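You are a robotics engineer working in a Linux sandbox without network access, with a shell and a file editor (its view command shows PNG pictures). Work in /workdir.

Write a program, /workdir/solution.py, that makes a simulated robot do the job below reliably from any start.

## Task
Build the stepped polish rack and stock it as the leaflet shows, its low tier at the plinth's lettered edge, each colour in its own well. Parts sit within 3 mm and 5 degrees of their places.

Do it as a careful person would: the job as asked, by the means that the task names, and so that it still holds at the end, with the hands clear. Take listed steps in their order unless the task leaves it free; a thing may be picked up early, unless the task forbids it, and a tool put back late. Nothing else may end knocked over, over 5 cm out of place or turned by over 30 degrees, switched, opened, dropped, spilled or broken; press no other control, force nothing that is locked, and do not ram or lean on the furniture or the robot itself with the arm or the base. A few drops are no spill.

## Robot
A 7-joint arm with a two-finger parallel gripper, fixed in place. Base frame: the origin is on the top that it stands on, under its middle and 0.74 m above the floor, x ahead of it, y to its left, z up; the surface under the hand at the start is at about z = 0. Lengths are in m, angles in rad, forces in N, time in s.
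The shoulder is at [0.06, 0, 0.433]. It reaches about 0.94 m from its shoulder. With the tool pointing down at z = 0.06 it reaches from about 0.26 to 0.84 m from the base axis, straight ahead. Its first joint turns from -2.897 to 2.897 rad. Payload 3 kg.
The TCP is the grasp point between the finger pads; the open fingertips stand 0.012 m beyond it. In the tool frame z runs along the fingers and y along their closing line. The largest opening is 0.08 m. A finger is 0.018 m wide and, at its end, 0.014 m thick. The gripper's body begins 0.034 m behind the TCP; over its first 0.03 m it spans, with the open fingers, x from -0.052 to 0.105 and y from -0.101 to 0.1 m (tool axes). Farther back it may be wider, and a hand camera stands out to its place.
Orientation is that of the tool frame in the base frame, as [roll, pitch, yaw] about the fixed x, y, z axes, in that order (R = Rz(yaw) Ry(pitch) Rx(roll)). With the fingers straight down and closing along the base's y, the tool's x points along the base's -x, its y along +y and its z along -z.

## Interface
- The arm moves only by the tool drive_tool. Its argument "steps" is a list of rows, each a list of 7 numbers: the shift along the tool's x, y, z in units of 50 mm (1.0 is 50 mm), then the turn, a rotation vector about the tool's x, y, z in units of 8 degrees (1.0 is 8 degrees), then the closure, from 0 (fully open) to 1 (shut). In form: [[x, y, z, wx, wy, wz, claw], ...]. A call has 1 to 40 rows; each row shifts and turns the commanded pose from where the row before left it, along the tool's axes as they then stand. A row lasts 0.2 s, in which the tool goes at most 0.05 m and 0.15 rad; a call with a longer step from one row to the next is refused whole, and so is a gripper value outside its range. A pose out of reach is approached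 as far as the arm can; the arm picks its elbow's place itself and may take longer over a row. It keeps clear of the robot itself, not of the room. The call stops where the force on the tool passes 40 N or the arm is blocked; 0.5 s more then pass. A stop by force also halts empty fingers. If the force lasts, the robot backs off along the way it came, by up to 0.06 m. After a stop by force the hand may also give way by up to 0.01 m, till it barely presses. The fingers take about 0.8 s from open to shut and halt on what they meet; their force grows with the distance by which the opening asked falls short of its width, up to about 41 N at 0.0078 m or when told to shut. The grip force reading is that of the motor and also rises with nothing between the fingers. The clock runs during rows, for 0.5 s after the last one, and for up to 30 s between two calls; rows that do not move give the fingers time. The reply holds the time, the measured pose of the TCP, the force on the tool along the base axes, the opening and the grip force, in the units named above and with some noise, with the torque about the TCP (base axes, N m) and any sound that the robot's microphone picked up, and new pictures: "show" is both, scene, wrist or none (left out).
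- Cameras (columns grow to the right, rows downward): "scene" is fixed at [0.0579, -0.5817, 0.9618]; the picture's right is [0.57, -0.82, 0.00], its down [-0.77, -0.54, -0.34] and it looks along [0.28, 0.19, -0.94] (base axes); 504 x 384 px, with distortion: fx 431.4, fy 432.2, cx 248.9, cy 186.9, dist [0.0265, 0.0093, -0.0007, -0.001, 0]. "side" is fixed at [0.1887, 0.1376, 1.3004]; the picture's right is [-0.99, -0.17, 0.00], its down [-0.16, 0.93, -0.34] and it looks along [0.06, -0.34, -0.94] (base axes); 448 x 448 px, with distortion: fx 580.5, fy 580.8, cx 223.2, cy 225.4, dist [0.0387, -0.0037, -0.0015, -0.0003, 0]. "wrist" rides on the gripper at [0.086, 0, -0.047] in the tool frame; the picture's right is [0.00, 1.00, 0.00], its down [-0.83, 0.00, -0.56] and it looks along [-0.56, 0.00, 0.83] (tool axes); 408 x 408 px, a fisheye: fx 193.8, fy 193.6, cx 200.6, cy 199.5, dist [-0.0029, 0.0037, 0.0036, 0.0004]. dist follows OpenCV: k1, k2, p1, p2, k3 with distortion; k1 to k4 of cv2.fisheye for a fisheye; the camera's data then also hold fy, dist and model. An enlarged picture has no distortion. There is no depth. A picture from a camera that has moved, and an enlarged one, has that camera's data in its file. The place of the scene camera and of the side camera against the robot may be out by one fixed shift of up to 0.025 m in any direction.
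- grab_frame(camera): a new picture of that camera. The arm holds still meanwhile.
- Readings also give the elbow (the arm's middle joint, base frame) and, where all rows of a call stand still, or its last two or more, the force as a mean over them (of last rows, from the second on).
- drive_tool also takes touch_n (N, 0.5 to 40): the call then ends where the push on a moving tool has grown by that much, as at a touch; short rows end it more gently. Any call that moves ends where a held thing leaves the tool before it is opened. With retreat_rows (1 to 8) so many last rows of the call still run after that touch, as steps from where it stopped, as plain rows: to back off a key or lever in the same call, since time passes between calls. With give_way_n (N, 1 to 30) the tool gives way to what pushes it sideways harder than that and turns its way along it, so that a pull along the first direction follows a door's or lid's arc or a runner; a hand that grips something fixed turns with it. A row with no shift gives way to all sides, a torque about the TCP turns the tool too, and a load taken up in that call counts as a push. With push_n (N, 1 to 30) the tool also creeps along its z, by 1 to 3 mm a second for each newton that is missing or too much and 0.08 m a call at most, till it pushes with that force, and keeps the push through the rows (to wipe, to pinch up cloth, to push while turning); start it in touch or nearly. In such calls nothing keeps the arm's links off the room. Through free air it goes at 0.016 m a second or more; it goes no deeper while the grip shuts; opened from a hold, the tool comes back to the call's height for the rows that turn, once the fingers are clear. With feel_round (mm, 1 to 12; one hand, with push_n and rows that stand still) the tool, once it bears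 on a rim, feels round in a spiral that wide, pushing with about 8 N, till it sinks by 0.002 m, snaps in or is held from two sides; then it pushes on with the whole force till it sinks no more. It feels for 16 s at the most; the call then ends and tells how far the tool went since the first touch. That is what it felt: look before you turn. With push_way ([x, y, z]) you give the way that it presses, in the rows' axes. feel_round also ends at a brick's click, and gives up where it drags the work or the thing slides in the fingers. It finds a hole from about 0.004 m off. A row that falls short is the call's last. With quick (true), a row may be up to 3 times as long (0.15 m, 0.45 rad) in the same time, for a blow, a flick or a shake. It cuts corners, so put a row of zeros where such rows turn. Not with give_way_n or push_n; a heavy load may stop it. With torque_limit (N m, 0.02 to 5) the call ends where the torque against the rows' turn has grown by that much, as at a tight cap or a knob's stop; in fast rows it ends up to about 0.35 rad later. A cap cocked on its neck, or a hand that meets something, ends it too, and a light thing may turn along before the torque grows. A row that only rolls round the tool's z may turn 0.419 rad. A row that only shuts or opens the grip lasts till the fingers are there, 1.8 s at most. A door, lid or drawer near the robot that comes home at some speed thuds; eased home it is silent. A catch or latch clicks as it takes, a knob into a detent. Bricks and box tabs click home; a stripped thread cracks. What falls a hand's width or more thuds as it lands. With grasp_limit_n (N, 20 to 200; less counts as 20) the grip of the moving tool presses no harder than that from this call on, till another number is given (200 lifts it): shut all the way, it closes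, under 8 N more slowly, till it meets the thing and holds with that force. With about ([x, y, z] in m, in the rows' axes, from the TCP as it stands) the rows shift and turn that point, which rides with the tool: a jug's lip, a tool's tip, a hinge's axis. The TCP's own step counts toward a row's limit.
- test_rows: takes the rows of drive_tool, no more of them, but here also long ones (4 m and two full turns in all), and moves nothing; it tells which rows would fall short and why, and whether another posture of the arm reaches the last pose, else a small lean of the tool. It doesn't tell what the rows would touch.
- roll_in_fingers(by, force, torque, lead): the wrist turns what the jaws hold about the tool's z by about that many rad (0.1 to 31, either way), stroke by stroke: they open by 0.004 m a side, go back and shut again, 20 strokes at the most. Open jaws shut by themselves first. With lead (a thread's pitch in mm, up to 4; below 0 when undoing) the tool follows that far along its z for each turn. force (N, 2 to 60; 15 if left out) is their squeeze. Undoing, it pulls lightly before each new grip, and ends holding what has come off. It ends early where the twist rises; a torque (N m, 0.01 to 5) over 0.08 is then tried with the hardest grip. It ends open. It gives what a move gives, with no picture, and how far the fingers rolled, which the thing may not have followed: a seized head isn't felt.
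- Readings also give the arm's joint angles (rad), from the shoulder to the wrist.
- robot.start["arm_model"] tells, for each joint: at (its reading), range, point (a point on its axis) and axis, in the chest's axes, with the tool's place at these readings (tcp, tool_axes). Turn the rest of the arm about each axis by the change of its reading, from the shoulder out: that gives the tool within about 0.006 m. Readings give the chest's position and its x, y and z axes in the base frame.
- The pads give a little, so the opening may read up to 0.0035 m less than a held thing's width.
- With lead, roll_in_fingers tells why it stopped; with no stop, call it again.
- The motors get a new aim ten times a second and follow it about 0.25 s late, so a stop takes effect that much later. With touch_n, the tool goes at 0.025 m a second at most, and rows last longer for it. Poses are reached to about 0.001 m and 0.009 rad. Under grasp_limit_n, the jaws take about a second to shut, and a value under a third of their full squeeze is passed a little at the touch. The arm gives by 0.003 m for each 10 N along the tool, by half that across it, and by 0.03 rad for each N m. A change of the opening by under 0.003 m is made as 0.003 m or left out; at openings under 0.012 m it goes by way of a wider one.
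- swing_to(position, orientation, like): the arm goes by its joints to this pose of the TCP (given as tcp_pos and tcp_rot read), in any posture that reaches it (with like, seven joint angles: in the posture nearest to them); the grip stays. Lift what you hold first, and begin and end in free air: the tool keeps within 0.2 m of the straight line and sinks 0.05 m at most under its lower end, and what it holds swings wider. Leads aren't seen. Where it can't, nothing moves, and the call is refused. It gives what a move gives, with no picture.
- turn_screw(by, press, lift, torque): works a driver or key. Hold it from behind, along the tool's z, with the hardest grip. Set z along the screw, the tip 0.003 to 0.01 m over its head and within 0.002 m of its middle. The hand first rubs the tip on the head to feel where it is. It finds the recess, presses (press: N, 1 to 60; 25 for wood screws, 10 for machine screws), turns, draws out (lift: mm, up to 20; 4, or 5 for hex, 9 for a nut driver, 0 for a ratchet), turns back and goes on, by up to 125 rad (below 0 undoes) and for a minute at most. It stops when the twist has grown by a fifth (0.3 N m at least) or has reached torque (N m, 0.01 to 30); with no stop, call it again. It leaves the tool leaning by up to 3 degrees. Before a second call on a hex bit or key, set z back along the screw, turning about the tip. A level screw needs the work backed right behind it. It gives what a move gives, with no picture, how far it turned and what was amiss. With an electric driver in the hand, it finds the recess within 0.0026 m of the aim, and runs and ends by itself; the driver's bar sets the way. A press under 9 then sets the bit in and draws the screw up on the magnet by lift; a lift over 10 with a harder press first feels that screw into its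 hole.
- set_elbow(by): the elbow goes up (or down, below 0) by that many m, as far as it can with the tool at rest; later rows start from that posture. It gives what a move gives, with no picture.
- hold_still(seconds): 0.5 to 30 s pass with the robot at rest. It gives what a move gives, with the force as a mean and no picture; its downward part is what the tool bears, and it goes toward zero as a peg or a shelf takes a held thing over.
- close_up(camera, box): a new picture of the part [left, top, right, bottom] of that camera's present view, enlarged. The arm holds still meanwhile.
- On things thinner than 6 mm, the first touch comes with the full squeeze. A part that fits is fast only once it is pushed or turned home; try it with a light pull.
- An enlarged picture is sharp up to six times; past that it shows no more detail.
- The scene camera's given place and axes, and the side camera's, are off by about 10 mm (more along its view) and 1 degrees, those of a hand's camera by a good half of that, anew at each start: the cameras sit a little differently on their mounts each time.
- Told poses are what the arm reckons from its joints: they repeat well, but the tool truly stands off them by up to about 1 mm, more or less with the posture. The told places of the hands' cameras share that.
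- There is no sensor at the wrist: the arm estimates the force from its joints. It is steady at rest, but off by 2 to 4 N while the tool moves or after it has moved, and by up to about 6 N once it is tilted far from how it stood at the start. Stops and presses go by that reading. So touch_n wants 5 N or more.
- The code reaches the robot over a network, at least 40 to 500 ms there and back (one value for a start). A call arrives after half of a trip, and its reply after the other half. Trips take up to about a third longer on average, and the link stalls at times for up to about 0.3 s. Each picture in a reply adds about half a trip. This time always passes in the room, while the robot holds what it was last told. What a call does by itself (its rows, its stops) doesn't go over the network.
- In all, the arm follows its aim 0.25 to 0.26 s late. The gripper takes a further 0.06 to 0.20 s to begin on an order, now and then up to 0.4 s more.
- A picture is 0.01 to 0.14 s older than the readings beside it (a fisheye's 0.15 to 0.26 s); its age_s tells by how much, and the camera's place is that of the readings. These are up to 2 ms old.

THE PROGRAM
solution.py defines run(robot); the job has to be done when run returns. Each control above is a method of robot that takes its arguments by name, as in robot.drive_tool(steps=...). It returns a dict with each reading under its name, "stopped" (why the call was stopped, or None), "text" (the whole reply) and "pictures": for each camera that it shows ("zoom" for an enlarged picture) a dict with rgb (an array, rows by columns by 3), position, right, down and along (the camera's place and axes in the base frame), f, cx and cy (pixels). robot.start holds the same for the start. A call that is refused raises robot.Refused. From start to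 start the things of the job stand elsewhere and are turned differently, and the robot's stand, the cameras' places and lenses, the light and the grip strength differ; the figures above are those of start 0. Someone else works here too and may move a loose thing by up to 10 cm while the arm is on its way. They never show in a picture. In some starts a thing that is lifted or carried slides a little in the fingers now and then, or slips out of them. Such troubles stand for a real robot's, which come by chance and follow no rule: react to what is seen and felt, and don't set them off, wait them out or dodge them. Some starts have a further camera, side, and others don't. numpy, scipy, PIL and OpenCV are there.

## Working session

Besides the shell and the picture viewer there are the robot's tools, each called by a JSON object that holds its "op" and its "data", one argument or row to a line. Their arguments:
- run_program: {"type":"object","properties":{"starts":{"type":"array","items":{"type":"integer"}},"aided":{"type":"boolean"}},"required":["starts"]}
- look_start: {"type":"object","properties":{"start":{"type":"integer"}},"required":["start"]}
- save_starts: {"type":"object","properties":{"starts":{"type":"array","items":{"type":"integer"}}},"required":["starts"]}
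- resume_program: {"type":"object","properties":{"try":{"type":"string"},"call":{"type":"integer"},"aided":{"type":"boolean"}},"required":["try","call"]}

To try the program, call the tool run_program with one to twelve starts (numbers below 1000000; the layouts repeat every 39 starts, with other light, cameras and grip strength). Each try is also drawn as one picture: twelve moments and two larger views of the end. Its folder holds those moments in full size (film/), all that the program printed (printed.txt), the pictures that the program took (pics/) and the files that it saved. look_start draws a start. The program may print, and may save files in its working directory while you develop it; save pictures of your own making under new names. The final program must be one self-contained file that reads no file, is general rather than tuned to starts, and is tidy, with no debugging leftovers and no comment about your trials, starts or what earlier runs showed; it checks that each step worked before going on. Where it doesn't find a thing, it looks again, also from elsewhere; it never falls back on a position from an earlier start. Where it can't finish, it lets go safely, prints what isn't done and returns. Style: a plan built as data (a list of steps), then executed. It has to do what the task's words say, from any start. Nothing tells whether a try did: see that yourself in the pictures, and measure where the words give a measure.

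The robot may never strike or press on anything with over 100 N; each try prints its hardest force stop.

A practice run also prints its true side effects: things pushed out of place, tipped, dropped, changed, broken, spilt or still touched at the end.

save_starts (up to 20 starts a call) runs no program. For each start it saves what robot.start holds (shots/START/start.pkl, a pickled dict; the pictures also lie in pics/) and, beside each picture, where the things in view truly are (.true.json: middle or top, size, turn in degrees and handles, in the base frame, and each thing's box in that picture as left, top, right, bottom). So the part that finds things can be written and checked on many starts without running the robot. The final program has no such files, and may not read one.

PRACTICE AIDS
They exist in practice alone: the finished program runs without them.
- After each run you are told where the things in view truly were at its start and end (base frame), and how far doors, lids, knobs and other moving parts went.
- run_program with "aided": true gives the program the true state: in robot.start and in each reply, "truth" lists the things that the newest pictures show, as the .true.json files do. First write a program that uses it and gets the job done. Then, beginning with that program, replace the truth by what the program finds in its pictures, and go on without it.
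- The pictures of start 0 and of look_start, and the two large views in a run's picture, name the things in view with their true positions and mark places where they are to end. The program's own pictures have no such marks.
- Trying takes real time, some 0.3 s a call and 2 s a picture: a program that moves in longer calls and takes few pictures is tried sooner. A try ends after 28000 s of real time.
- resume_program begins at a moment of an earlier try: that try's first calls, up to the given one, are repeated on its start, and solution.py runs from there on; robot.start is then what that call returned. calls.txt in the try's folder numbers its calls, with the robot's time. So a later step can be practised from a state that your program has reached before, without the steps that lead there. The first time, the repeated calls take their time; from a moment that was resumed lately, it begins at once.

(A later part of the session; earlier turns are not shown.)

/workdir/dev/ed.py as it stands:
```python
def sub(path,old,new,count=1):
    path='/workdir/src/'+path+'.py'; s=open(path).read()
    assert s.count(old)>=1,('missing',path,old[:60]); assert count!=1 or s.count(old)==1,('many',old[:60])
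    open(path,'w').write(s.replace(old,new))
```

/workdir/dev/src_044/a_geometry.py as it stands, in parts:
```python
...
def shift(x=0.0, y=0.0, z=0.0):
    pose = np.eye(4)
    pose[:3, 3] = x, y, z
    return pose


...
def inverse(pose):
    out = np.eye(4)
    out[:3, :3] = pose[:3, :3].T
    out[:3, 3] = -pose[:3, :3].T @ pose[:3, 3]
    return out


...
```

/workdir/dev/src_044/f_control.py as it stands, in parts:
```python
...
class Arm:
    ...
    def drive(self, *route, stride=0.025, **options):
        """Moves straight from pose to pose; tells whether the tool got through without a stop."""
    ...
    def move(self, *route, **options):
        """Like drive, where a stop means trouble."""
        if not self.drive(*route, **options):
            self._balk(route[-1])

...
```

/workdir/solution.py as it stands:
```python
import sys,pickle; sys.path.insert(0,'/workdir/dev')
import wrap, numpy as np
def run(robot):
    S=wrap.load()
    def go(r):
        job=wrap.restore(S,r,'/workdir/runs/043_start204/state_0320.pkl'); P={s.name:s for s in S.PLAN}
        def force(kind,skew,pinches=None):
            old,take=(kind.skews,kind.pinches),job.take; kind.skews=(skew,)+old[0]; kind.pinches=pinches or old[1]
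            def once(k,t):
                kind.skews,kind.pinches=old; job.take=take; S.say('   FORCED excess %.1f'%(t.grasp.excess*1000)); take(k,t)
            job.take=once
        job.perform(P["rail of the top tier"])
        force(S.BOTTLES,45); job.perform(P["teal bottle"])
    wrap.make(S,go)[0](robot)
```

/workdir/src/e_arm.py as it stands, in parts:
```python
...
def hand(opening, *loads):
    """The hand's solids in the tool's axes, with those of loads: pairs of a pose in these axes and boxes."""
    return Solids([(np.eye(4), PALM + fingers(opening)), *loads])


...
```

```bash
cd /workdir && cat dev/build.py dev/devsol.py dev/wrap.py dev/brief.sh; grep -n "^TOUCH" src/*
```

```text
import glob,sys,types
def source(upto='z'):
    return ''.join(open(f).read() for f in sorted(glob.glob('/workdir/src/*.py')) if f.split('/')[-1][0]<=upto)
def load(upto='z'):
    import os,linecache
    src=source(upto); name='/tmp/_sol_%d.py'%os.getpid(); open(name,'w').write(src)
    S=types.ModuleType('_sol'); sys.modules['_sol']=S; exec(compile(src,name,'exec'),S.__dict__); return S
if __name__=='__main__':
    import re
    open('/workdir/solution.py','w').write(''.join(l for l in source().splitlines(True) if not re.match(r'\s*say\(',l) and '# DEV' not in l))
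import sys; sys.path.insert(0,'/workdir/dev')
import wrap
def run(robot):
    S=wrap.load(); wrap.make(S)[0](robot)
"""dev only: logging around the built program"""
import sys,time,traceback,pickle,os; sys.path.insert(0,'/workdir/dev')
import builtins,numpy as np,cv2,re
def pack(b): return (b.shape.name,b.colour,b.pose.copy())
def make(S,after=None,drops=None):
    log=open('log.txt','w')
    def say(*a): print(*a,file=log,flush=True)
    np.set_printoptions(precision=2,suppress=True,linewidth=220)
    def both(*a): say('PRINT',*a); print(*a)
    S.print=both; S.say=say
    CALLS=[]; TILT={}
    class R:
        def __init__(s,r): s._r=r; s.start=r.start; s.Refused=r.Refused; s.n=0; s.truth=None; s.clock=0; s.last=r.start
        def __getattr__(s,name):
            def call(**kw):
                s.n+=1
                try: r=getattr(s._r,name)(**kw)
                except s.Refused as e: s.n-=1; say('   #%d %s REFUSED %s from %s to %s'%(s.n,name,str(e)[:200],list(s.last['joint angles']),np.round(kw.get('like',[]),3).tolist())); raise
                if 'tcp_pos' in r: CALLS.append((s.n,name,{k:r[k] for k in ('clock','tcp_pos','tcp_rot','force','joint angles','gripper_width','stopped')}))
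                if 'truth' in r:
                    s.truth=r['truth']; T=s.truth['things'] if isinstance(s.truth,dict) else s.truth
                    for t in T or []:
                        z=round(t['centre'][2]*1000)
                        for h in (63,98,133):
                            if t['name']=='guard rail' and abs(z-h)<=1 and t['tilt']<10 and TILT.get(h)!=t['tilt']: TILT[h]=t['tilt']; say('   #%d TILT of rail at %d: %s'%(s.n,h,t['tilt']))
                s.clock=r.get('clock',s.clock)
                if 'tcp_pos' in r: s.last=r
                if name=='swing_to' and np.abs(np.array(r['joint angles'])-kw['like'])[[1,3,4,5,6]].max()>.12: say('   #%d swing ended off by'%s.n,np.array(r['joint angles'])-kw['like'])
                for p in r.get('pictures',{}).values(): p['n']=s.n
                snd=re.findall(r'(?im)^.*(?:sound|heard|click|thud).*$',r.get('text',''))
                if r.get('stopped') or snd: say('   #%d %s t=%.0f F=%s w=%s %s %s'%(s.n,name,s.clock,r.get('force'),r.get('gripper_width'),(r.get('stopped') or '')[:80]+' at %s'%r.get('tcp_pos'),snd))
                return r
            return call
    init=S.View.__init__
    def vinit(self,picture,*a,**k): init(self,picture,*a,**k); self.n=picture.get('n',0)
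    S.View.__init__=vinit
    fit=S.fit; FITS=[]
    def lfit(freedoms,views,scene=(),reaches=(4,2.5,1.5,1,0.7),mount=None):
        who=sys._getframe(1).f_code.co_name
        before=[pack(b) for f in freedoms for b in f.bodies]
        fit(freedoms,views,scene,reaches,mount)
        if who in('settle','add_landmarks') or (who=='fitted' and reaches[-1]>1): return
        say('   fit %s #%d:'%(who,views[-1].n),' | '.join('%s %s %s'%(f.bodies[0].shape.name,np.round(f.moved*1000,1),' '.join('%.2f'%b.support for b in f.bodies)) for f in freedoms[:1 if mount else 9]),('mount %s'%(S.offset(np.eye(4),mount.pose)*1000)) if mount else '')
        FITS.append(dict(who=who,views=[(v.n,v.pose,v.tool,v.screens,v.mount.pose) for v in views],before=before,after=[pack(b) for f in freedoms for b in f.bodies],scene=[pack(b) for b in scene]))
    S.fit=lfit
    def around(cls,name,f,post=None):
        if not hasattr(cls,name): return
        g=getattr(cls,name)
        def h(self,*a,**k):
            f and f(self,*a,**k); r=g(self,*a,**k); post and post(self,r,*a,**k); return r
        setattr(cls,name,h)
    def ontake(job,kind,tr):
        g=tr.grasp.pose; say('  take #%d t=%.0f'%(job.arm.robot.n,job.arm.robot.clock),tr.part.shape.name,tr.part.colour,tr.part.place*1000,'w %.0f'%(tr.grasp.width*1000),'tool z',g[:3,2],'at',g[:3,3]*1000,'cost %.1f %.1f'%(tr.take.cost,tr.put.cost),tr.take.joints)
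    def onattempt(job,step):
        b=job.bench; say('STEP',step.name,'#%d t=%.0f'%(job.arm.robot.n,job.arm.robot.clock))
        pickle.dump(dict(cloth=[(x.shape.solids,x.pose) for x in b.cloth],loose=[pack(x)+(x.astray,) for x in b.loose],built={k:pack(x) for k,x in b.built.items()},white=b.white,ground=b.ground,mount=job.arm.mount.pose,vacated=[pack(x) for x in b.vacated],fixtures=[pack(x) for x in b.fixtures],goal=job.arm.goal,claw=job.arm.claw,last_seen={(k[0].name,k[1]):v for k,v in b.last_seen.items()}),open('state_%04d.pkl'%job.arm.robot.n,'wb'))
    def aftergrip(job,r,*a,**k):
        first=getattr(job,'_g0',None)
        say('   grip slid',S.offset(first,job.grasp.pose)*1000,'w %.1f'%(job.arm.opening*1000),'sup %.2f'%job.bench.held.support)
    def ontook(job,r,kind,tr): job._g0=tr.grasp.pose.copy(); say('   took w %.1f F %s'%(job.arm.opening*1000,job.arm.robot.last.get('gripper_force')))
    around(S.Job,'take',ontake,ontook); around(S.Job,'attempt',onattempt); around(S.Job,'measure_grip',None,aftergrip)
    around(S.Job,'lower',None,lambda job,r,*a,**k:say('   lowered: short %.1f'%(r*1000),job.arm.robot.last.get('force')))
    note=S.Arm._note; SHORT=[]
    def lnote(arm,reply,goal):
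        try: return note(arm,reply,goal)
        finally:
            if goal is not None and not arm.stopped:
                g=S.gap(arm.pose,goal); SHORT.append(g)
                if g[0]>.001 or g[1]>.01: say('   #%d off goal by %.1f mm %.3f rad'%(arm.robot.n,g[0]*1000,g[1]),S.offset(goal,arm.pose)[:3]*1000,arm.joints)
    S.Arm._note=lnote
    def truth_of(job,step):
        name={'side':'stepped side','tier':'rack tier','rail':'guard rail','bottle':'gel polish'}[step.kind.shape.name]
        T=job.arm.robot.truth; T=T['things'] if isinstance(T,dict) else T
        known=[b for b in job.bench.bodies if b.shape is step.kind.shape]
        for t in T or []:
            if t['name']==name:
                d=min([np.linalg.norm(b.place-t['centre']) for b in known]+[1])
                if d>.004 or t['tilt']>3: say('   TRUTH',name,np.array(t['centre'])*1000,'yaw',t['yaw'],'tilt',t['tilt'],t['foot_top_z'],'nearest known %.0f mm'%(d*1000))
    search=S.Job.search
    def lsearch(job,step):
        try: search(job,step)
        finally: truth_of(job,step)
    S.Job.search=lsearch
    around(S.Job,'straighten',lambda job,r:say('   STRAIGHTEN'))
    if drops:
        rng=np.random.default_rng(int(time.time()*1000)%2**31+os.getpid()); insert=S.Job.insert; seen=set()
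        def dropping(job,step,leg):
            if step.name not in seen and rng.random()<drops.get(step.name,drops[step.kind.shape.name]):
                seen.add(step.name); arm=job.arm; u=rng.uniform(-.15,1.25); end=S.along(leg.way,leg.pose@job.grasp.pose)[-1]
                if u>1: job.travel(end,leg.joints)
                elif u>0:
                    here,stops,there=S.passage(job.bench.room(),job.solids(),arm.goal,arm.joints,end,leg.joints)
                    arm.move(*here); arm.swing(arm.joints+u*(stops[0]-arm.joints))
                say('INJECT drop of',step.name,'u %.2f'%u,arm.pose[:3,3]*1000,'#%d'%arm.robot.n)
                v=rng.normal(0,.25,2) if 0<u<1 else np.zeros(2); o=1-(job.grasp.width+.008)/.08
                arm.robot.drive_tool(steps=[[v[0],v[1],0,0,0,0,o]]*2+[[-v[0],-v[1],0,0,0,0,o]]*2)
                arm._note(arm.robot.drive_tool(steps=[[0]*6+[1]]),None)
            seen.add(step.name)
            return insert(job,step,leg)
        S.Job.insert=dropping
    def run(robot):
        t=time.time(); r=R(robot)
        try: (after or S.run)(r)
        except BaseException: say(traceback.format_exc()); print('EXC',traceback.format_exc()[-200:])
        pickle.dump(FITS,open('fits.pkl','wb'))
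        import resource; say('goal errors (50, 90, 99 %)',np.percentile(np.array(SHORT or [(0,0)])*1000,[50,90,99],axis=0).T.tolist()); pickle.dump(CALLS,open('calls.pkl','wb')); say('real %.0f s, cpu %.0f, rss %.0f MB, clock %.0f, calls %d'%(time.time()-t,time.process_time(),resource.getrusage(0).ru_maxrss/1e3,r.clock,r.n))
    return run,say
def load():
    import build,types
    S=types.ModuleType('_sol'); sys.modules['_sol']=S
    src=build.source(); open('program.py','w').write(src); exec(compile(src,'program.py','exec'),S.__dict__); return S
def restore(S,robot,path):
    """a Job in the state saved at the beginning of an attempt"""
    d=pickle.load(open(path,'rb')); SH={s.name:s for s in (S.PLINTH,S.SIDE,S.TIER,S.RAIL,S.BOTTLE,S.LEAFLET,S.SIDE.holder,S.RAIL.holder)}; SH['holder']=S.SIDE.holder; SH['unseen']=S.UNSEEN.shape
    B=lambda t:S.Body(SH[t[0]],t[2],t[1],astray=len(t)>3 and t[3])
    job=S.Job(robot); b=job.bench
    b.loose=[B(t) for t in d['loose']]; b.built={k:B(t) for k,t in d['built'].items()}; b.vacated=[B(t) for t in d['vacated']]; b.fixtures=[B(t) for t in d['fixtures']]
    b.white,b.ground=d['white'],d['ground']; b.last_seen={(SH[k[0]],k[1]):v for k,v in d['last_seen'].items()}
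    b.cloth=[S.Body(S.Shape('cloth',so),p) for so,p in d.get('cloth',[])]
    job.arm.mount.pose,job.arm.goal,job.arm.claw=d['mount'],d['goal'],d['claw']
    return job
#!/bin/bash
# brief.sh NNN : the notable lines of a batch's logs
for d in /workdir/runs/$1_*; do echo "== $(basename $d) $(grep ^real $d/log.txt) refused $(grep -c REFUSED $d/log.txt)"
grep -E "PRINT|STRAIGHTEN|TRUTH|INJECT|examined|Error|stopped|TILT.*: [4-9]$|rack share 0\.[0-4]" $d/log.txt | grep -v "changed by as much" | cut -c1-${2:-150}; done
for r in /workdir/runs/$1_*; do grep "lowered: short" $r/log.txt | awk '{printf "%s ", $3}'; for h in 63 98 133; do grep "TILT of rail at $h" $r/log.txt 2>/dev/null| tail -1 | awk '{printf " tilt %s", $NF}'; done; echo; done; date
src/k_job.py:5:TOUCH = 7
```

```bash
cd /workdir/dev && grep -n "CAP_TOP *[,=]\|STEP_TOPS *=\|STEP_TOPS," ../src/b_shapes.py | head -4; python3 - <<'E'
from ed import sub
sub('k_job','''        pressed = shift(z=-1.5 * MM) @ arm.goal
        arm.drive(pressed, end @ inverse(start) @ pressed, stride=0.004, touch_n=3 * TOUCH)
''','''        pressed = shift(z=-1.5 * MM) @ arm.goal
        arm.move(pressed, stride=MM)
        arm.drive(end @ inverse(start) @ pressed, stride=0.002, touch_n=2 * TOUCH)
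''')
sub('g_plan','''        opening = min(pinch.width + excess + 0.011, WIDEST)
        bare = hand(opening)
''','''        opening = min(pinch.width + excess + 0.011, WIDEST)
        if skew and opening == WIDEST:
            continue
        bare = hand(opening)
''')
sub('g_plan','skews=(0, 15, 30, 45))','skews=(0, 15, 30))')
E
cd /workdir && python3 dev/build.py && python3 -c "import solution" && wc -l solution.py && grep -n "say\b\|DEV\|open(" solution.py | head; python3 -m pyflakes solution.py 2>&1 | head; sed -n 1,40p solution.py
```

```text
94:SIDE_HALF, STEP_RUN, STEP_TOPS = 5 * MM, 50 * MM, (34 * MM, 69 * MM, 104 * MM)
100:BOTTLE_RADIUS, CAP_RADIUS, CAP_FOOT, CAP_TOP = 14 * MM, 7.5 * MM, 37 * MM, 68.3 * MM
235:    shape.corners = np.vstack([circle(BOTTLE_RADIUS, 0, 24), circle(BOTTLE_RADIUS, 0.031, 24), circle(CAP_RADIUS, CAP_TOP, 24)])
2547 solution.py
python3.13: No module named pyflakes
import contextlib
import copy
import itertools
import math
from dataclasses import dataclass, field, replace

import cv2
import numpy as np
from scipy import ndimage
from scipy.spatial.transform import Rotation

MM = 0.001
DEG = math.pi / 180
EX, EY, EZ = np.eye(3)


# ---------------------------------------------------------------- rigid poses

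def shift(x=0.0, y=0.0, z=0.0):
    pose = np.eye(4)
    pose[:3, 3] = x, y, z
    return pose


def turn(rotvec):
    pose = np.eye(4)
    pose[:3, :3] = cv2.Rodrigues(np.asarray(rotvec, float))[0]
    return pose


def level(x, y, z, yaw):
    return shift(x, y, z) @ turn(EZ * yaw)


def inverse(pose):
    out = np.eye(4)
    out[:3, :3] = pose[:3, :3].T
    out[:3, 3] = -pose[:3, :3].T @ pose[:3, 3]
    return out
```

```bash
cd /workdir && python3 - <<'E'
import ast,re,collections,builtins
src=open('solution.py').read(); t=ast.parse(src)
names=collections.Counter(re.findall(r'[A-Za-z_]\w*',src))
defs=[]
for n in ast.walk(t):
    if isinstance(n,(ast.FunctionDef,ast.ClassDef)): defs.append(n.name)
    if isinstance(n,ast.Name) and isinstance(n.ctx,ast.Store): defs.append(n.id)
    if isinstance(n,ast.Attribute) and isinstance(n.ctx,ast.Store): defs.append(n.attr)
    if isinstance(n,ast.alias): defs.append(n.asname or n.name)
print('once:',sorted({d for d in defs if names[d]==1}))
# unused locals
for f in ast.walk(t):
    if isinstance(f,ast.FunctionDef):
        st={n.id for n in ast.walk(f) if isinstance(n,ast.Name) and isinstance(n.ctx,ast.Store)}|{a.arg for a in f.args.args}
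        ld={n.id for n in ast.walk(f) if isinstance(n,ast.Name) and isinstance(n.ctx,ast.Load)}
        u=st-ld-{'_','self'}
        if u: print(f.name,u)
# undefined
allstore=set(defs)|{a.arg for n in ast.walk(t) if isinstance(n,(ast.FunctionDef,ast.Lambda)) for a in n.args.args+n.args.kwonlyargs+[x for x in (n.args.vararg,n.args.kwarg) if x]}|{n.name for n in ast.walk(t) if isinstance(n,ast.ExceptHandler)}
print('undef',{n.id for n in ast.walk(t) if isinstance(n,ast.Name) and n.id not in allstore and not hasattr(builtins,n.id)})
print(max(len(l) for l in src.splitlines()))
E
grep -n "#" solution.py | grep -v -- "# ----" | head -30; grep -n "say(\|DEV" src/*.py | cut -c1-120
```

```text
once: []
rummage {'score'}
undef set()
168
208:# The kit's measures. Each part has its origin in the middle of its foot, x along the rack and y towards its back.
666:# Tones by hue and its leeway (degrees), range of saturation, and range of log brightness against a tier's white.
824:# Balls that cover the links: the joint they follow, their place from the shoulder, elbow or wrist, their radius.
831:# The robot keeps the balls of its wrist and of its hand out of those round its base and round its turning trunk.
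1365:# For each shape: how many there are, the least score in a sweep and the least support of a fit.
src/h_bench.py:95:        say("   seated?", step.name, offset(seat, part.pose) * 1000, "%.2f %.0f" % (part.support, part
src/h_bench.py:137:        say("   rack share %.2f of %.0f" % (share, sum(b.evidence for b in self.built.values() if b.s
src/h_bench.py:193:        say("   confirm", (body.place - part.place) * 1000, "%.2f" % body.support, part.colour and "%
src/h_bench.py:205:                say("   review", part.shape.name, part.colour, (body.place - part.place) * 1000, "%.2
src/h_bench.py:258:                    body.rank, body.score = len(begun), score  # DEV
src/j_scout.py:68:            say("   narrows", narrows[0], len(narrows), len(passed), len(poses))
src/j_scout.py:193:        say("lettering", marks, plinth.support, "missing", [(s.name, c) for s, c in bench.missing()])
src/j_scout.py:250:            say("   guesses", [(np.round(b.place * 1000), round(b.support, 2), round(b.evidence)) for
src/j_scout.py:267:            say("   examined", best.place * 1000, best.pose[2, :3], "%.2f %.0f" % (best.support, best
src/k_job.py:126:        say("   is_in", touched, "%.1f" % (short * 1000), off[0] * 1000, off[-1] * 1000)
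```

```bash
cd /workdir && cat src/h_bench.py src/j_scout.py | grep -v "^\s*say(" | cut -c1-170 | head -c 29500
```

```text
# ---------------------------------------------------------------- what is known of the work place

# For each shape: how many there are, the least score in a sweep and the least support of a fit.
STOCK = {PLINTH: (1, 0.4, 0.7), LEAFLET: (1, 0.3, 0.7), TIER: (3, 0.55, 0.62), SIDE: (2, 0.65, 0.5), RAIL: (3, 0.85, 0.33),
         BOTTLE: (1, 0.5, 0.45)}
UNSEEN = Body(Shape("unseen", [slab(1, 1, (0, 0.15))]), np.eye(4))
SORTS = [(shape, "") for shape in STOCK if shape is not BOTTLE] + [(BOTTLE, colour) for row in COLOURS for colour in row]


class Bench:
    """The things that have been seen: loose ones, the one in hand, and by name those that make up the rack."""

    def __init__(self):
        self.loose, self.held, self.built = [], None, {}
        self.fixtures, self.cloth, self.vacated, self.balks, self.phantoms, self.ghosts = [], [], [], [], [], []
        self.last_seen = {}
        self.rack_lost, self.shaken, self.leeway, self.waived = False, False, 0.04, 0
        self.white = np.full(3, 170.0)
        self.ground = [np.array([0.39, 0.0, 0.0])]

    @property
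    def bodies(self):
        return self.loose + list(self.built.values())

    def all_of(self, shape, colour=""):
        return [b for b in self.bodies + [self.held] if b and b.shape is shape and b.colour == colour]

    def missing(self):
        return [sort for sort in SORTS if len(self.all_of(*sort)) < STOCK[sort[0]][0]]

    def room(self, *without):
        self.ghosts = [b for b in self.ghosts if (b.shape, b.colour) in self.missing()]
        return Room([b for b in self.bodies + self.fixtures + self.cloth[self.waived:] + self.ghosts if b not in without],
                    self.ground, self.balks)

    def note_cloth(self, views, centre, reach):
        self.cloth = cloth_in(Chart(wide(views), centre, reach, self.white, 0)) or self.cloth

    def relent(self):
        """Lets the hand come closer to the cloth, whose outline is only rough; tells whether that leaves more room."""
        self.waived, self.phantoms = self.waived + 1, []
        return self.waived <= len(self.cloth)

    def lose(self, body, lingers=True):
        """Forgets where a thing is. Till it is found again the arm keeps off its last place, if it may linger there."""
        self.last_seen[body.shape, body.colour] = body.place
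        self.ghosts = [b for b in self.ghosts if (b.shape, b.colour) in self.missing()] + [replace(body)] * lingers
        self.loose = [b for b in self.loose if b is not body]
        self.built = {name: b for name, b in self.built.items() if b is not body}

    def doubt(self, body):
        """Forgets a thing that may have been an illusion, and goes back to the place that led to it.
        Till something has been moved, the same is not believed a third time."""
        self.phantoms.append(body)
        self.lose(body)
        if body.lead is not None:
            self.last_seen[body.shape, body.colour] = body.lead

    def keep_landmarks(self):
        """Forgets all but the plinth and the tiers, to find it afresh; meanwhile the arm keeps off the leaflet."""
        for leaflet in self.all_of(LEAFLET):
            self.lose(leaflet)
        self.loose = [b for b in self.loose if b.shape in (PLINTH, TIER)]

    def pick_up(self, part):
        self.loose.remove(part)
        self.held, self.phantoms = part, []
        self.fixtures += part.holders
        if part.pose[2, 2] > 0.99 and not part.astray:
            self.vacated.append(Body(part.shape, part.pose))

    # ---- the rack

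    def seat(self, step):
        """Where a step's part belongs, going by its hosts."""
        targets = np.array([carry(self.built[host].pose, point) for host, point, _ in step.mates])
        own = np.array([point for _, _, point in step.mates])
        yaw = yaw_of(self.built[step.hosts[0]].pose)
        if len(own) > 1:
            yaw = math.atan2(*(targets[1] - targets[0])[1::-1]) - math.atan2(*(own[1] - own[0])[1::-1])
        return level(*targets.mean(0), yaw) @ shift(*-own.mean(0))

    def seated(self, step, views):
        """The step's part if the views show it in its seat, where it may lean within its play; or None."""
        seat, kind = self.seat(step), step.kind
        mouth = shift(z=kind.depth / 2)
        scene = [b for b in self.bodies if b is not self.built.get(step.name)]
        tried = [Body(kind.shape, seat @ mouth @ turn(EX * lean * DEG) @ inverse(mouth), step.colour) for lean in kind.wobble]
        for body in tried:
            fit([Freedom([body], body.pose @ mouth, spread((1, 0.8, 0.7), (2.5, 1.5, 1)))], views, scene, (3, 2, 1.5, 1, 0.7))
        part = max(tried, key=lambda body: body.support)
        off = np.linalg.norm(offset(seat @ mouth, part.pose @ mouth)[:3] * (1, 1, 0.6))
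        there = part.support > (0.55 if kind is RAILS else 0.38 if step.colour else 0.45) and off < 2.5 * MM and part.lean < (4 + max(kind.wobble)) * DEG
        return part if there and (not step.colour or colour_share(part, views, scene, self.white) > 0.1) else None

    def half_seated(self, step, views):
        """Bodies that the views may show caught on their way into the seat, by one end or by both."""
        seat, kind = self.seat(step), step.kind
        slopes = circle(kind.depth / 2 / kind.shape.corners[:, :2].max(), 0, 4)
        catches = [shift(z=kind.depth)] + [shift(z=kind.depth / 2) @ turn(slope) for slope in slopes]
        bodies = [Body(kind.shape, seat @ catch, step.colour, astray=True) for catch in catches]
        views = [view.unexplained(self.bodies) for view in views]
        for body in bodies:
            fit([upright(body, 3, 4)], views, self.bodies, (5, 4, 2.5, 1.5, 1))
        return bodies

    def place_rack(self, pose):
        for name, body in self.built.items():
            body.pose = level(*pose[:2, 3], 0, yaw_of(pose)) @ shift(*HOMES[name])

    def fit_rack(self, views, leeway, reaches):
        """Fits the rack as one piece; tells what share of its edges then show, or one half if too few should."""
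        plinth, rack = self.built["plinth"], [b for b in self.built.values() if b.shape in (PLINTH, SIDE, TIER)]
        self.place_rack(plinth.pose)
        freedom = Freedom(rack, plinth.pose, spread((leeway, leeway, 0.6), (0.03, 0.03, leeway / 3)))
        fit([freedom], views, self.bodies, reaches)
        for name, body in self.built.items():
            body.pose = plinth.pose @ shift(*HOMES[name])
        return (10 + sum(b.support * b.evidence for b in rack)) / (20 + sum(b.evidence for b in rack))

    def measure_rack(self, views, hosts=(), part=None):
        """Finds the rack near its known place, past a part in front of it, and the hosts within their play;
        notes if it is not there, or if a tier seems to be off its pins."""
        views = [view.screened(part.pose, part.shape) if part else view for view in views]
        before = self.built["plinth"].pose
        share = self.fit_rack(views, 1, (2.5, 1.5, 1))
        if share < 0.65:
            near = self.built["plinth"].pose
            wider = self.fit_rack(views, 5, (8, 6, 4, 2.5, 1.5, 1))
            if wider > max(share + 0.1, 0.55):
                share = wider
            else:
                self.place_rack(near)
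        self.rack_lost = share < 0.45
        if self.rack_lost:
            self.place_rack(before)
        elif hosts:
            fit([upright(self.built[name], (0.5, 0.5, 0.2), (0.1, 0.1, 0.3)) for name in hosts], views, self.bodies, (1.5, 1, 0.7, 0.7))
            self.shaken |= any(self.built[name].support < 0.35 for name in hosts if name in TIER_NAMES)

    def find_rack(self, views):
        """Looks for the rack, as far as it is built, all round its last place."""
        self.measure_rack(views)
        if self.rack_lost:
            before = self.built["plinth"].pose
            whole = Shape("rack", [solid + HOMES[name] for name, b in self.built.items() for solid in b.shape.screens])
            for name, body in self.built.items():
                whole.include(body.shape, HOMES[name])
            for pose, _ in Chart(wide(views), before[:3, 3], 0.2, self.white).sweep(whole, np.eye(4), "", 4):
                self.place_rack(min((pose @ end for end in spins(2)), key=lambda pose: gap(before, pose)[1]))
                self.measure_rack(views)
                if not self.rack_lost:
                    self.ground += list(carry(self.built["plinth"].pose, PLINTH.corners))
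                    return
            self.place_rack(before)

    # ---- loose things

    def settle(self, shape, colour, pose, views):
        """The body that fits the views best near a pose, on the top or on a tray."""
        scene = [b for b in self.bodies if np.linalg.norm(b.place - pose[:3, 3]) < 0.3]
        strays = {RAIL: (0, -6, 6), LEAFLET: (0, -7, 7, -14, 14)}.get(shape, (0,))
        ends = spins(2) if shape is TIER else [shift(stray * MM) for stray in strays]
        floors = [TRAY_FLOOR] if shape is RAIL and pose[2, 2] > 0.9 else [0, TRAY_FLOOR]
        tried = [Body(shape, shape.lowered(pose, floor) @ end, colour) for floor in floors for end in ends]
        for body in tried:
            fit([upright(body, (4, 4, 0.3), (0.05, 0.05, 3))], views, scene + body.holders, (5, 4, 2.5, 1.5, 1))
        return max(tried, key=lambda body: body.support)

    def refitted(self, part, shape, views, reaches):
        """A copy of a loose part, fitted afresh to the views."""
        scene = [b for b in self.bodies if b is not part] + part.holders
        floors = [0, TRAY_FLOOR] if part.shape is BOTTLE and not part.views else [part.shape.underside(part.pose)]
        tilt = 2 if part.astray and part.shape is RAIL else 0.1
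        leeway = (4, 3) if part.views else ((4, 4, 0.5), (tilt, tilt, 3))
        strays = (0, -0.006, 0.006, -0.012, 0.012) if shape is RAIL.close else (0,)
        tried = [Body(shape, shape.lowered(part.pose, floor) @ shift(stray), part.colour) for floor in floors for stray in strays]
        for body in tried:
            fit([upright(body, *leeway)], views + list(part.views), scene, reaches)
            body.pose = shape.lowered(body.pose, max(0, shape.underside(body.pose)))
            judge(body, views, scene + [body])
        return max(tried, key=lambda body: body.support - 10 * np.linalg.norm((body.place - part.place)[:2]))

    def confirm(self, part, views):
        """Fits a part to near views; tells whether it is there, and forgets it if not."""
        body = self.refitted(part, part.shape.close if part.lean < 0.5 else part.shape, views, (6, 4, 2.5, 1.5, 1, 0.7))
        others = [b for b in self.bodies if b is not part]
        there = body.support > 0.4 and (not part.colour or colour_share(body, views, others, self.white) > 0.1)
        if there:
            part.pose = body.pose
        else:
            self.doubt(part)
        return there

    def review(self, views, but=None):
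        """Checks the loose things near the camera and forgets those that the views show to be gone."""
        for part in [b for b in self.loose if b.shape is not LEAFLET and b is not but]:
            if any(np.linalg.norm((part.place - view.pose[:3, 3])[:2]) < 0.2 for view in views):
                body = self.refitted(part, part.shape, views, (4, 2.5, 1.5))
                if body.support < 0.25 and body.evidence > 0.3 * len(part.shape.samples):
                    self.lose(part)

    def admit(self, body, views, least_support):
        """Takes a body for a missing thing, if it is a good likeness and nothing else is known to be there."""
        disproved = sum(b.shape is body.shape and np.linalg.norm(b.place - body.place) < 0.008 for b in self.phantoms) > 1
        averted = body.shape is LEAFLET and unit(body.pose[:2, 1]) @ body.pose[:2, 3] < 0.3
        shadow = body.colour == "black" and colour_share(body, views, self.bodies, self.white, cap=True) < 0.45
        if (body.support > least_support and (body.shape, body.colour) in self.missing() and not (disproved or averted or shadow)
                and not overlap(body, self.bodies) and (not body.colour or colour_share(body, views, self.bodies, self.white) > 0.15)):
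            body.lead = self.last_seen.get((body.shape, body.colour))
            self.loose.append(body)

    def discover(self, views, centre, reach, sure=0.0):
        """Adds the missing things that the views show resting in their usual way within reach of a centre."""
        sorts = self.missing()
        if self.built:
            views = [view.unexplained(self.bodies) for view in views]
        chart = Chart(wide(views), centre, reach, self.white, 0.27 if (LEAFLET, "") in sorts else 0.14)
        for shape, colour in sorts:
            count, least_score, least_support = STOCK[shape]
            found = [(score, self.settle(shape, colour, pose, views)) for rest in shape.rests
                     for pose, score in chart.sweep(shape, rest, colour, count + 1) if score > 0.75 * least_score]
            for score, body in sorted(found, key=lambda pair: -pair[0] - pair[1].support):
                if body.evidence > 0.25 * len(shape.samples):
                    self.admit(body, views, max(least_support + max(0, least_score - score), sure))

    def rummage(self, views, centre, reach, sort):
        """Bodies of a sort that the views may show within reach of a centre, however they lie or lean; the likeliest first."""
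        (shape, colour), clue = sort, sort[0].clue
        scene = [b for b in self.bodies if np.linalg.norm((b.place - centre)[:2]) < reach + 0.15]
        solids = Solids([(b.pose, b.shape.screens) for b in scene])
        top = max([0.06] + [carry(b.pose, b.shape.corners)[:, 2].max() + 0.02 for b in scene if b.shape in (TIER, SIDE)])
        views = [view.unexplained(scene) for view in views]
        chart = Chart(wide(views), centre, reach, self.white, 0.11, scene)
        guesses = [guess for lean in clue.leans for floor in np.arange(-0.004, top, 0.012 if clue is shape else 0.008)
                   for guess in chart.sweep(clue, clue.lowered(lean @ shift(*-clue.middle), floor), colour, 2)]

        def plausible(body, leeway):
            depth = min(shape.underside(body.pose), solids.gap_to(Solids([(np.eye(4), shape.screens)]), body.pose))
            return -leeway < depth < 0.016 + leeway and not overlap(body, scene)

        bodies, begun = [], []
        for pose, score in sorted(guesses, key=lambda guess: -guess[1]):
            ends = carry(pose, clue.corners)
            if len(bodies) > 160 or any(np.linalg.norm(ends - other, axis=1).max() < 0.012 for other in begun):
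                continue
            begun.append(ends)
            for body in (Body(shape, pose @ setting, colour, astray=True) for setting in shape.settings):
                if plausible(body, 0.012):
                    fit([upright(body, 5, 8)], views, scene, (6, 5, 4, 2.5, 1.5, 1))
                    bodies.append(body)
                    body.rank, body.score = len(begun), score  # DEV
        return sorted((body for body in bodies if plausible(body, 0.005)), key=lambda body: -body.merit)

    def add_landmarks(self, view):
        """Adds the plinth and the tiers that one view shows, however far off the camera's told pose is."""
        chart = Chart([view], view.pose[:3, 3], 0.42, self.white)
        for shape, floor in ((PLINTH, 0), (TIER, TRAY_FLOOR)):
            count, least_score, least_support = STOCK[shape]
            for pose, score in chart.sweep(shape, np.eye(4), "", count):
                body = Body(shape, shift(z=floor) @ pose)
                if score > least_score and (shape, "") in self.missing() and not overlap(body, self.bodies):
                    trial = Body(shape, body.pose)
                    fit([upright(trial, (10, 10, 12), (1, 1, 3))], [view], (), (6, 4, 2.5, 1.5, 1))
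                    if trial.support > least_support:
                        self.loose.append(body)

    def calibrate(self, views, mount, reaches):
        """Finds how the camera sits on the hand from the plinth and the tiers, and what white looks like."""
        marks = [b for b in self.bodies if b.shape in (PLINTH, TIER)]
        for body in marks:
            body.pose = level(*body.pose[:2, 3], 0 if body.shape is PLINTH else TRAY_FLOOR, yaw_of(body.pose))
        fit([upright(b, (20, 20, 0.3 if b.shape is PLINTH else 2), (0.05, 0.05, 5)) for b in marks], views, self.bodies, reaches, mount)
        spots = [carry(b.pose, (x, y, TIER_TOP)) for b in self.all_of(TIER) for x in (-0.07, -0.0235, 0.0235, 0.07) for y in (-0.006, 0.006)]
        if spots:
            shown = [view.colours(view.pixels(np.array(spots)))[view.sees(np.array(spots), self.bodies)] for view in views]
            self.white = np.median(np.vstack(shown + [self.white]), 0)


# ---------------------------------------------------------------- getting about and looking round

LONGEST_SLIDE = 0.022
SLIPS = ([(drop, 0, 0, twist) for twist in (0, -4, 4, -8, 8, -13, 13) for drop in (0, 3, 7, 12, 18, 24)]
         + [(0, stray, 0, 0) for stray in (-6, 6, -12, 12)] + [(0, 0, roll, 0) for roll in (-5, 5, -10, 10)])


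def lettering(plinth, sign, view):
    """How much more upright strokes show in the middle of one of the plinth's long faces than beside it."""
    xs, zs = np.arange(-0.04, 0.04, 0.2 * MM), np.arange(0.005, 0.0145, 0.5 * MM)
    points = carry(plinth.pose, np.stack(np.meshgrid(xs, [sign * PLINTH_Y], zs), -1)[0])
    face = np.log(view.colours(view.pixels(points)).mean(2) + 8)
    strokes = (ndimage.gaussian_filter(face, (1.5, 2)) - ndimage.gaussian_filter(face, (10, 2))) ** 2
    seen = view.sees(points.reshape(-1, 3)).reshape(face.shape).all(1)
    middle, beside = seen & (np.abs(xs) < 0.012), seen & (np.abs(xs) > 0.022)
    return math.sqrt(strokes[middle].mean() / strokes[beside].mean()) if min(middle.sum(), beside.sum()) > 40 else None


class Scout:
    """Takes the hand and its camera about the work place, and keeps the bench's picture of it true."""

    def __init__(self, robot):
        self.arm, self.bench = Arm(robot), Bench()
        self.bench.ground.append(self.arm.pose[:3, 3])
        self.bench.balks = self.arm.balks
        self.step = self.grasp = self.taken = None
        self.bearings = itertools.cycle(np.array([90, 90, 55, 125]) * DEG)

    def solids(self, slide=0.0):
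        """The hand with the part that it holds, and with that part again as it might hang after a slide."""
        held, tool = self.bench.held, self.arm.goal
        if not held:
            return hand(self.arm.opening)
        pose = inverse(self.grasp.pose)
        drop = min(slide, 0.012 - carry(pose, held.shape.corners)[:, 2].min()) * downhill(tool) @ tool[:3, :3]
        droops = () if not slide else (0, -0.25, 0.25) if held.shape is RAIL else (0,)
        return hand(self.arm.opening, (pose, held.shape.solids), *[(shift(*drop) @ turn(EY * droop) @ pose, held.shape.screens) for droop in droops])

    def look(self, points=(), field=0.07):
        """Pictures of the surroundings, in which a held part counts as a screen."""
        held = self.bench.held
        return [view.screened(view.tool @ inverse(self.grasp.pose), held.shape) if held else view for view in self.arm.look(points, field)]

    def travel(self, pose, joints):
        arm, room = self.arm, self.bench.room()
        try:
            up, stops, down = passage(room, self.solids(), arm.goal, arm.joints, pose, joints)
            arm.move(*up)
            for stop in stops[:-1]:
                self.mind_load(room, stop)
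                arm.swing(stop)
            self.mind_load(room, stops[-1], down)
            arm.swing(stops[-1], down[0])
            arm.move(*down, stride=0.015)
        except Hindrance:
            self.bench.balks.append(pose)
            raise

    def mind_load(self, room, joints, onward=()):
        """If a held part that had slid would hit something on the way to a posture and onward, goes as far as is safe
        and makes sure of the grip."""
        passed, sagging = swept(self.arm.joints, joints), self.solids(LONGEST_SLIDE)
        poses = [*forward(passed)[0], *onward] if self.bench.held else []
        narrows = [k for k, pose in enumerate(poses) if k and roominess(room, sagging, pose) < 2 * MM]
        if narrows:
            if narrows[0] > 2:
                self.arm.swing(passed[:narrows[0] - 1][-1])
            before = min(roominess(room, self.solids(), poses[k]) for k in narrows)
            self.measure_grip()
            if min(roominess(room, self.solids(), poses[k]) for k in narrows) < min(3 * MM, before - 1.5 * MM):
                raise Trouble("the part has slid in the fingers")

    def measure_grip(self, points=()):
        """Finds how the part sits in the fingers, however it has slid; gives the views, which also cover the points.
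        The pads centre the part, so what it seems to lie off their middle goes into the camera's calibration."""
        arm, bench, part, kind = self.arm, self.bench, self.bench.held, self.step.kind
        views = arm.look([*carry(arm.pose @ inverse(self.grasp.pose), kind.marks), *points])
        tool, rolls = views[0].tool, kind is RAILS and self.grasp.rough
        play, loose = np.maximum(kind.play, 3 * rolls), (1, 0, 1, kind is RAILS, 1, rolls)
        jaws = Solids([(tool, [slab(0.009, arm.opening / 2, (-0.034, 0.011))])])

        def slip_of(pose):
            return offset(np.eye(4), inverse(tool) @ pose @ self.taken)

        def fitted(pose, reaches):
            body = Body(part.shape if rolls else part.shape.close, tool @ nudge(slip_of(pose) * loose) @ inverse(self.taken))
            fit([Freedom([body], tool, spread((2, 0.7, 2.5), play))], views, bench.bodies, reaches)
            return body

        best, merit = None, -math.inf
        for drop, stray, *angles in SLIPS:
            doubt = 0.004 * drop + 0.015 * abs(stray) + sum((0.2 + 0.005 * abs(angle)) / ease for angle, ease in zip(angles, play) if angle)
            if 0.9 - doubt > merit:
                slipped = shift(*drop * MM * downhill(tool)) @ tool @ shift(stray * MM) @ turn(np.r_[angles, 0] * DEG)
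                body = fitted(slipped @ inverse(self.grasp.pose), (4, 2.5, 1.5, 1))
                doubt += (jaws.gap_to(part.shape.body, body.pose) > 0) + 2 * max(0, 0.55 - body.support)
                best, merit = max((best, merit), (body, body.support - doubt), key=lambda pair: pair[1])
        body = fitted(best.pose, (2.5, 1.5, 1, 0.7))
        aside = slip_of(body.pose)[1]
        arm.mount.pose = shift(x=-aside * (body.support > 0.7)) @ arm.mount.pose
        part.pose, part.support = shift(*-aside * tool[:3, 1]) @ body.pose, body.support
        self.grasp.pose = inverse(part.pose) @ tool
        return views

    def look_from(self, poses, points=(), field=0.07):
        """Pictures from the best of the tool's poses (cost, pose) that the arm can get to."""
        for _ in range(3):
            spot = easiest(self.bench.room(), self.solids(), poses, self.arm.joints)
            if spot is None:
                break
            try:
                self.travel(*spot)
                return self.look(points, field)
            except Hindrance as hindrance:
                print(f"another viewpoint is needed: {hindrance}")
        return []

    def overlook(self, place):
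        """Takes the camera high over a place, or as near to that as the arm comes with ease, and looks down."""
        azimuth, radius = math.atan2(*(place - SHOULDER)[1::-1]), np.linalg.norm((place - SHOULDER)[:2])
        poses = [(15 * abs(out - radius) + abs(swerve), aim(SHOULDER * (1, 1, 0) + out * heading(azimuth + swerve) + 0.32 * EZ, azimuth + math.pi, 20 * DEG))
                 for out in (0.33, 0.38, 0.44, 0.51, 0.58) for swerve in (0, 0.25, -0.25)]
        return self.look_from(poses)

    def peer(self, target, eyes, points=(), field=0.07, screens=()):
        """Looks at a target from the best of the eyes (cost, place) that the camera can get to."""
        return self.look_from(viewpoints(target, eyes, screens), points, field)

    def circle_round(self, place, height, count, points=(), field=0.07):
        """Looks at a place from that many sides, other ones each time, from about that height or more."""
        views = []
        for azimuth in np.arange(count) * 2 * math.pi / count + math.atan2(*(place - SHOULDER)[1::-1]) + next(self.bearings):
            eyes = [(12 * up + abs(swerve) + 20 * (0.08 - out), place * (1, 1, 0) + out * heading(azimuth + swerve) + (height + up) * EZ)
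                    for up in (0, 0.05, 0.11) for swerve in (0, 0.6, -0.6) for out in (0.08, 0.04)]
            views += self.peer(place, eyes, points, field)
        if not views:
            raise Hindrance("the camera gets no view of the place")
        return views

    # ---- the first look round

    def survey(self):
        bench, views, visited = self.bench, [], []
        place, bench.fixtures = bench.ground[0], [UNSEEN]
        while place is not None:
            visited.append(place)
            for view in self.overlook(place):
                views.append(view)
                bench.keep_landmarks()
                bench.add_landmarks(view)
                bench.calibrate(views, self.arm.mount, (12, 12, 8, 6, 4, 3, 2, 1.5, 1))
                bench.discover(views, np.mean(visited, 0), 0.62)
                bench.ground += [b.place for b in bench.bodies if b.shape in (PLINTH, TIER)]
            place = self.next_outlook(visited)
        if not bench.all_of(PLINTH):
            raise Absence("the plinth is not to be seen")
        bench.fixtures = []
        return views

    def next_outlook(self, visited):
        def remoteness(place):
            return min(np.linalg.norm((place - other)[:2]) for other in visited)

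        places = [b.place for b in self.bench.bodies if b.shape is not LEAFLET]
        for group in ([PLINTH], [TIER, SIDE], [RAIL, BOTTLE]):
            known = [b.place for b in self.bench.bodies if b.shape in group]
            if known and remoteness(np.median(known, 0)) > 0.12 and len(visited) < 6:
                self.bench.ground.append(np.median(known, 0))
                return np.median(known, 0)
        if self.bench.missing():
            fan = [SHOULDER * (1, 1, 0) + radius * heading(azimuth * DEG) for radius in (0.33, 0.5) for azimuth in range(-105, 106, 15)]
            fan = [p for p in fan if remoteness(p) > 0.15 and min(np.linalg.norm((p - q)[:2]) for q in places + visited[:1]) < 0.2]
            return min(fan, key=remoteness, default=None) if len(visited) < 9 else None
        return None

    def find_front(self, views):
        """Turns the plinth's axes so that its lettered face is the front."""
        bench = self.bench
        plinth = bench.all_of(PLINTH)[0]
        marks = {}
        for sign in (-1, 1):
            face = carry(plinth.pose, (0, sign * PLINTH_Y, PLINTH_TOP / 2))
            eyes = [(cost + abs(x) * 5, carry(plinth.pose, (x, sign * (PLINTH_Y + out), up))) for x in (0, -0.06, 0.06)
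                    for cost, out, up in ((0, 0.09, 0.17), (0.3, 0.11, 0.22), (0.6, 0.06, 0.16), (1.2, 0.06, 0.21), (2, 0.04, 0.16))]
            near = self.peer(face, eyes, [face], 0.09, [b for b in bench.bodies if b is not plinth])
            if near:
                views += near
                bench.calibrate(views, self.arm.mount, (6, 4, 3, 2, 1.5, 1, 0.7))
                marks[sign] = lettering(plinth, sign, views[-1])
        votes = sum(sign * math.log(mark / 1.8) for sign, mark in marks.items() if mark)
        if abs(votes) < 0.2 or plinth.support < 0.5:
            bench.loose = []
            raise Trouble("the plinth's lettering cannot be made out")
        if votes > 0:
            plinth.pose = plinth.pose @ turn(EZ * math.pi)
        bench.keep_landmarks()
        bench.discover(views, plinth.place, 0.62)
        bench.note_cloth(views, plinth.place, 0.62)
        bench.loose.remove(plinth)
        bench.built["plinth"] = plinth
        bench.ground += [point for b in bench.bodies if b.shape is not LEAFLET for point in carry(b.pose, b.shape.corners)]

    # ---- finding things again

    def search_rack(self):
        bench = self.bench
        views = self.circle_round(bench.built["plinth"].place, 0.38, 3)
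        bench.find_rack(views)
        if bench.rack_lost:
            raise Absence("the rack is not to be seen")
        bench.review(views)

    def search(self, step):
        """Looks for a step's part round its last place, however it may lie there, and then everywhere."""
        bench, sort = self.bench, step.sort
        fellows = [b for b in bench.loose + bench.vacated if b.shape is sort[0]] or [bench.built["plinth"]]
        place = bench.last_seen.get(sort, np.mean([b.place for b in fellows], 0)) * (1, 1, 0.5)
        top = max([0.12] + [carry(b.pose, b.shape.corners)[:, 2].max() for b in bench.built.values()])
        views = self.circle_round(place, top + 0.14, 3)
        if any(np.linalg.norm(place - heap.place) < 0.2 for heap in bench.cloth):
            bench.note_cloth(views, place, 0.35)
        if np.linalg.norm((place - bench.built["plinth"].place)[:2]) < 0.2:
            bench.find_rack(views)
            if self.note_seated(step, views):
                return
        bench.review(views)
        bench.discover(views, place, 0.3, sure=0.6)
        if sort in bench.missing():
            guesses = bench.half_seated(step, views) + bench.rummage(views, place, 0.13, sort)
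```

```bash
cd /workdir/dev && python3 - <<'E'
from ed import sub
sub('h_bench','for pose, score in sorted(guesses, key=lambda guess: -guess[1]):','for pose, _ in sorted(guesses, key=lambda guess: -guess[1]):')
sub('h_bench','                    body.rank, body.score = len(begun), score  # DEV\n','')
s=open('../src/a_geometry.py').read()
print(s[:200])
if not s.startswith('"""'):
    open('../src/a_geometry.py','w').write('''"""Builds the stepped polish rack on its plinth and stocks it.

The parts are found by fitting models of their edges to the pictures of the wrist camera. PLAN lists the steps. For each
one the part is taken, measured in the fingers, lowered into its holes by touch and then checked by eye; a part that
has been moved or dropped is searched for and taken again.
"""
'''+s)
E
grep -n "\.rank\|\.score" ../src/*.py | cut -c1-200; cd /workdir && python3 dev/build.py && python3 -c "import solution" && head -12 solution.py && cp -r src dev/src_046 && cp solution.py dev/final_046.py
```

```text
import contextlib
import copy
import itertools
import math
from dataclasses import dataclass, field, replace

import cv2
import numpy as np
from scipy import ndimage
from scipy.spatial.transform impor
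"""Builds the stepped polish rack on its plinth and stocks it.

The parts are found by fitting models of their edges to the pictures of the wrist camera. PLAN lists the steps. For each
one the part is taken, measured in the fingers, lowered into its holes by touch and then checked by eye; a part that
has been moved or dropped is searched for and taken again.
"""
import contextlib
import copy
import itertools
import math
from dataclasses import dataclass, field, replace
```

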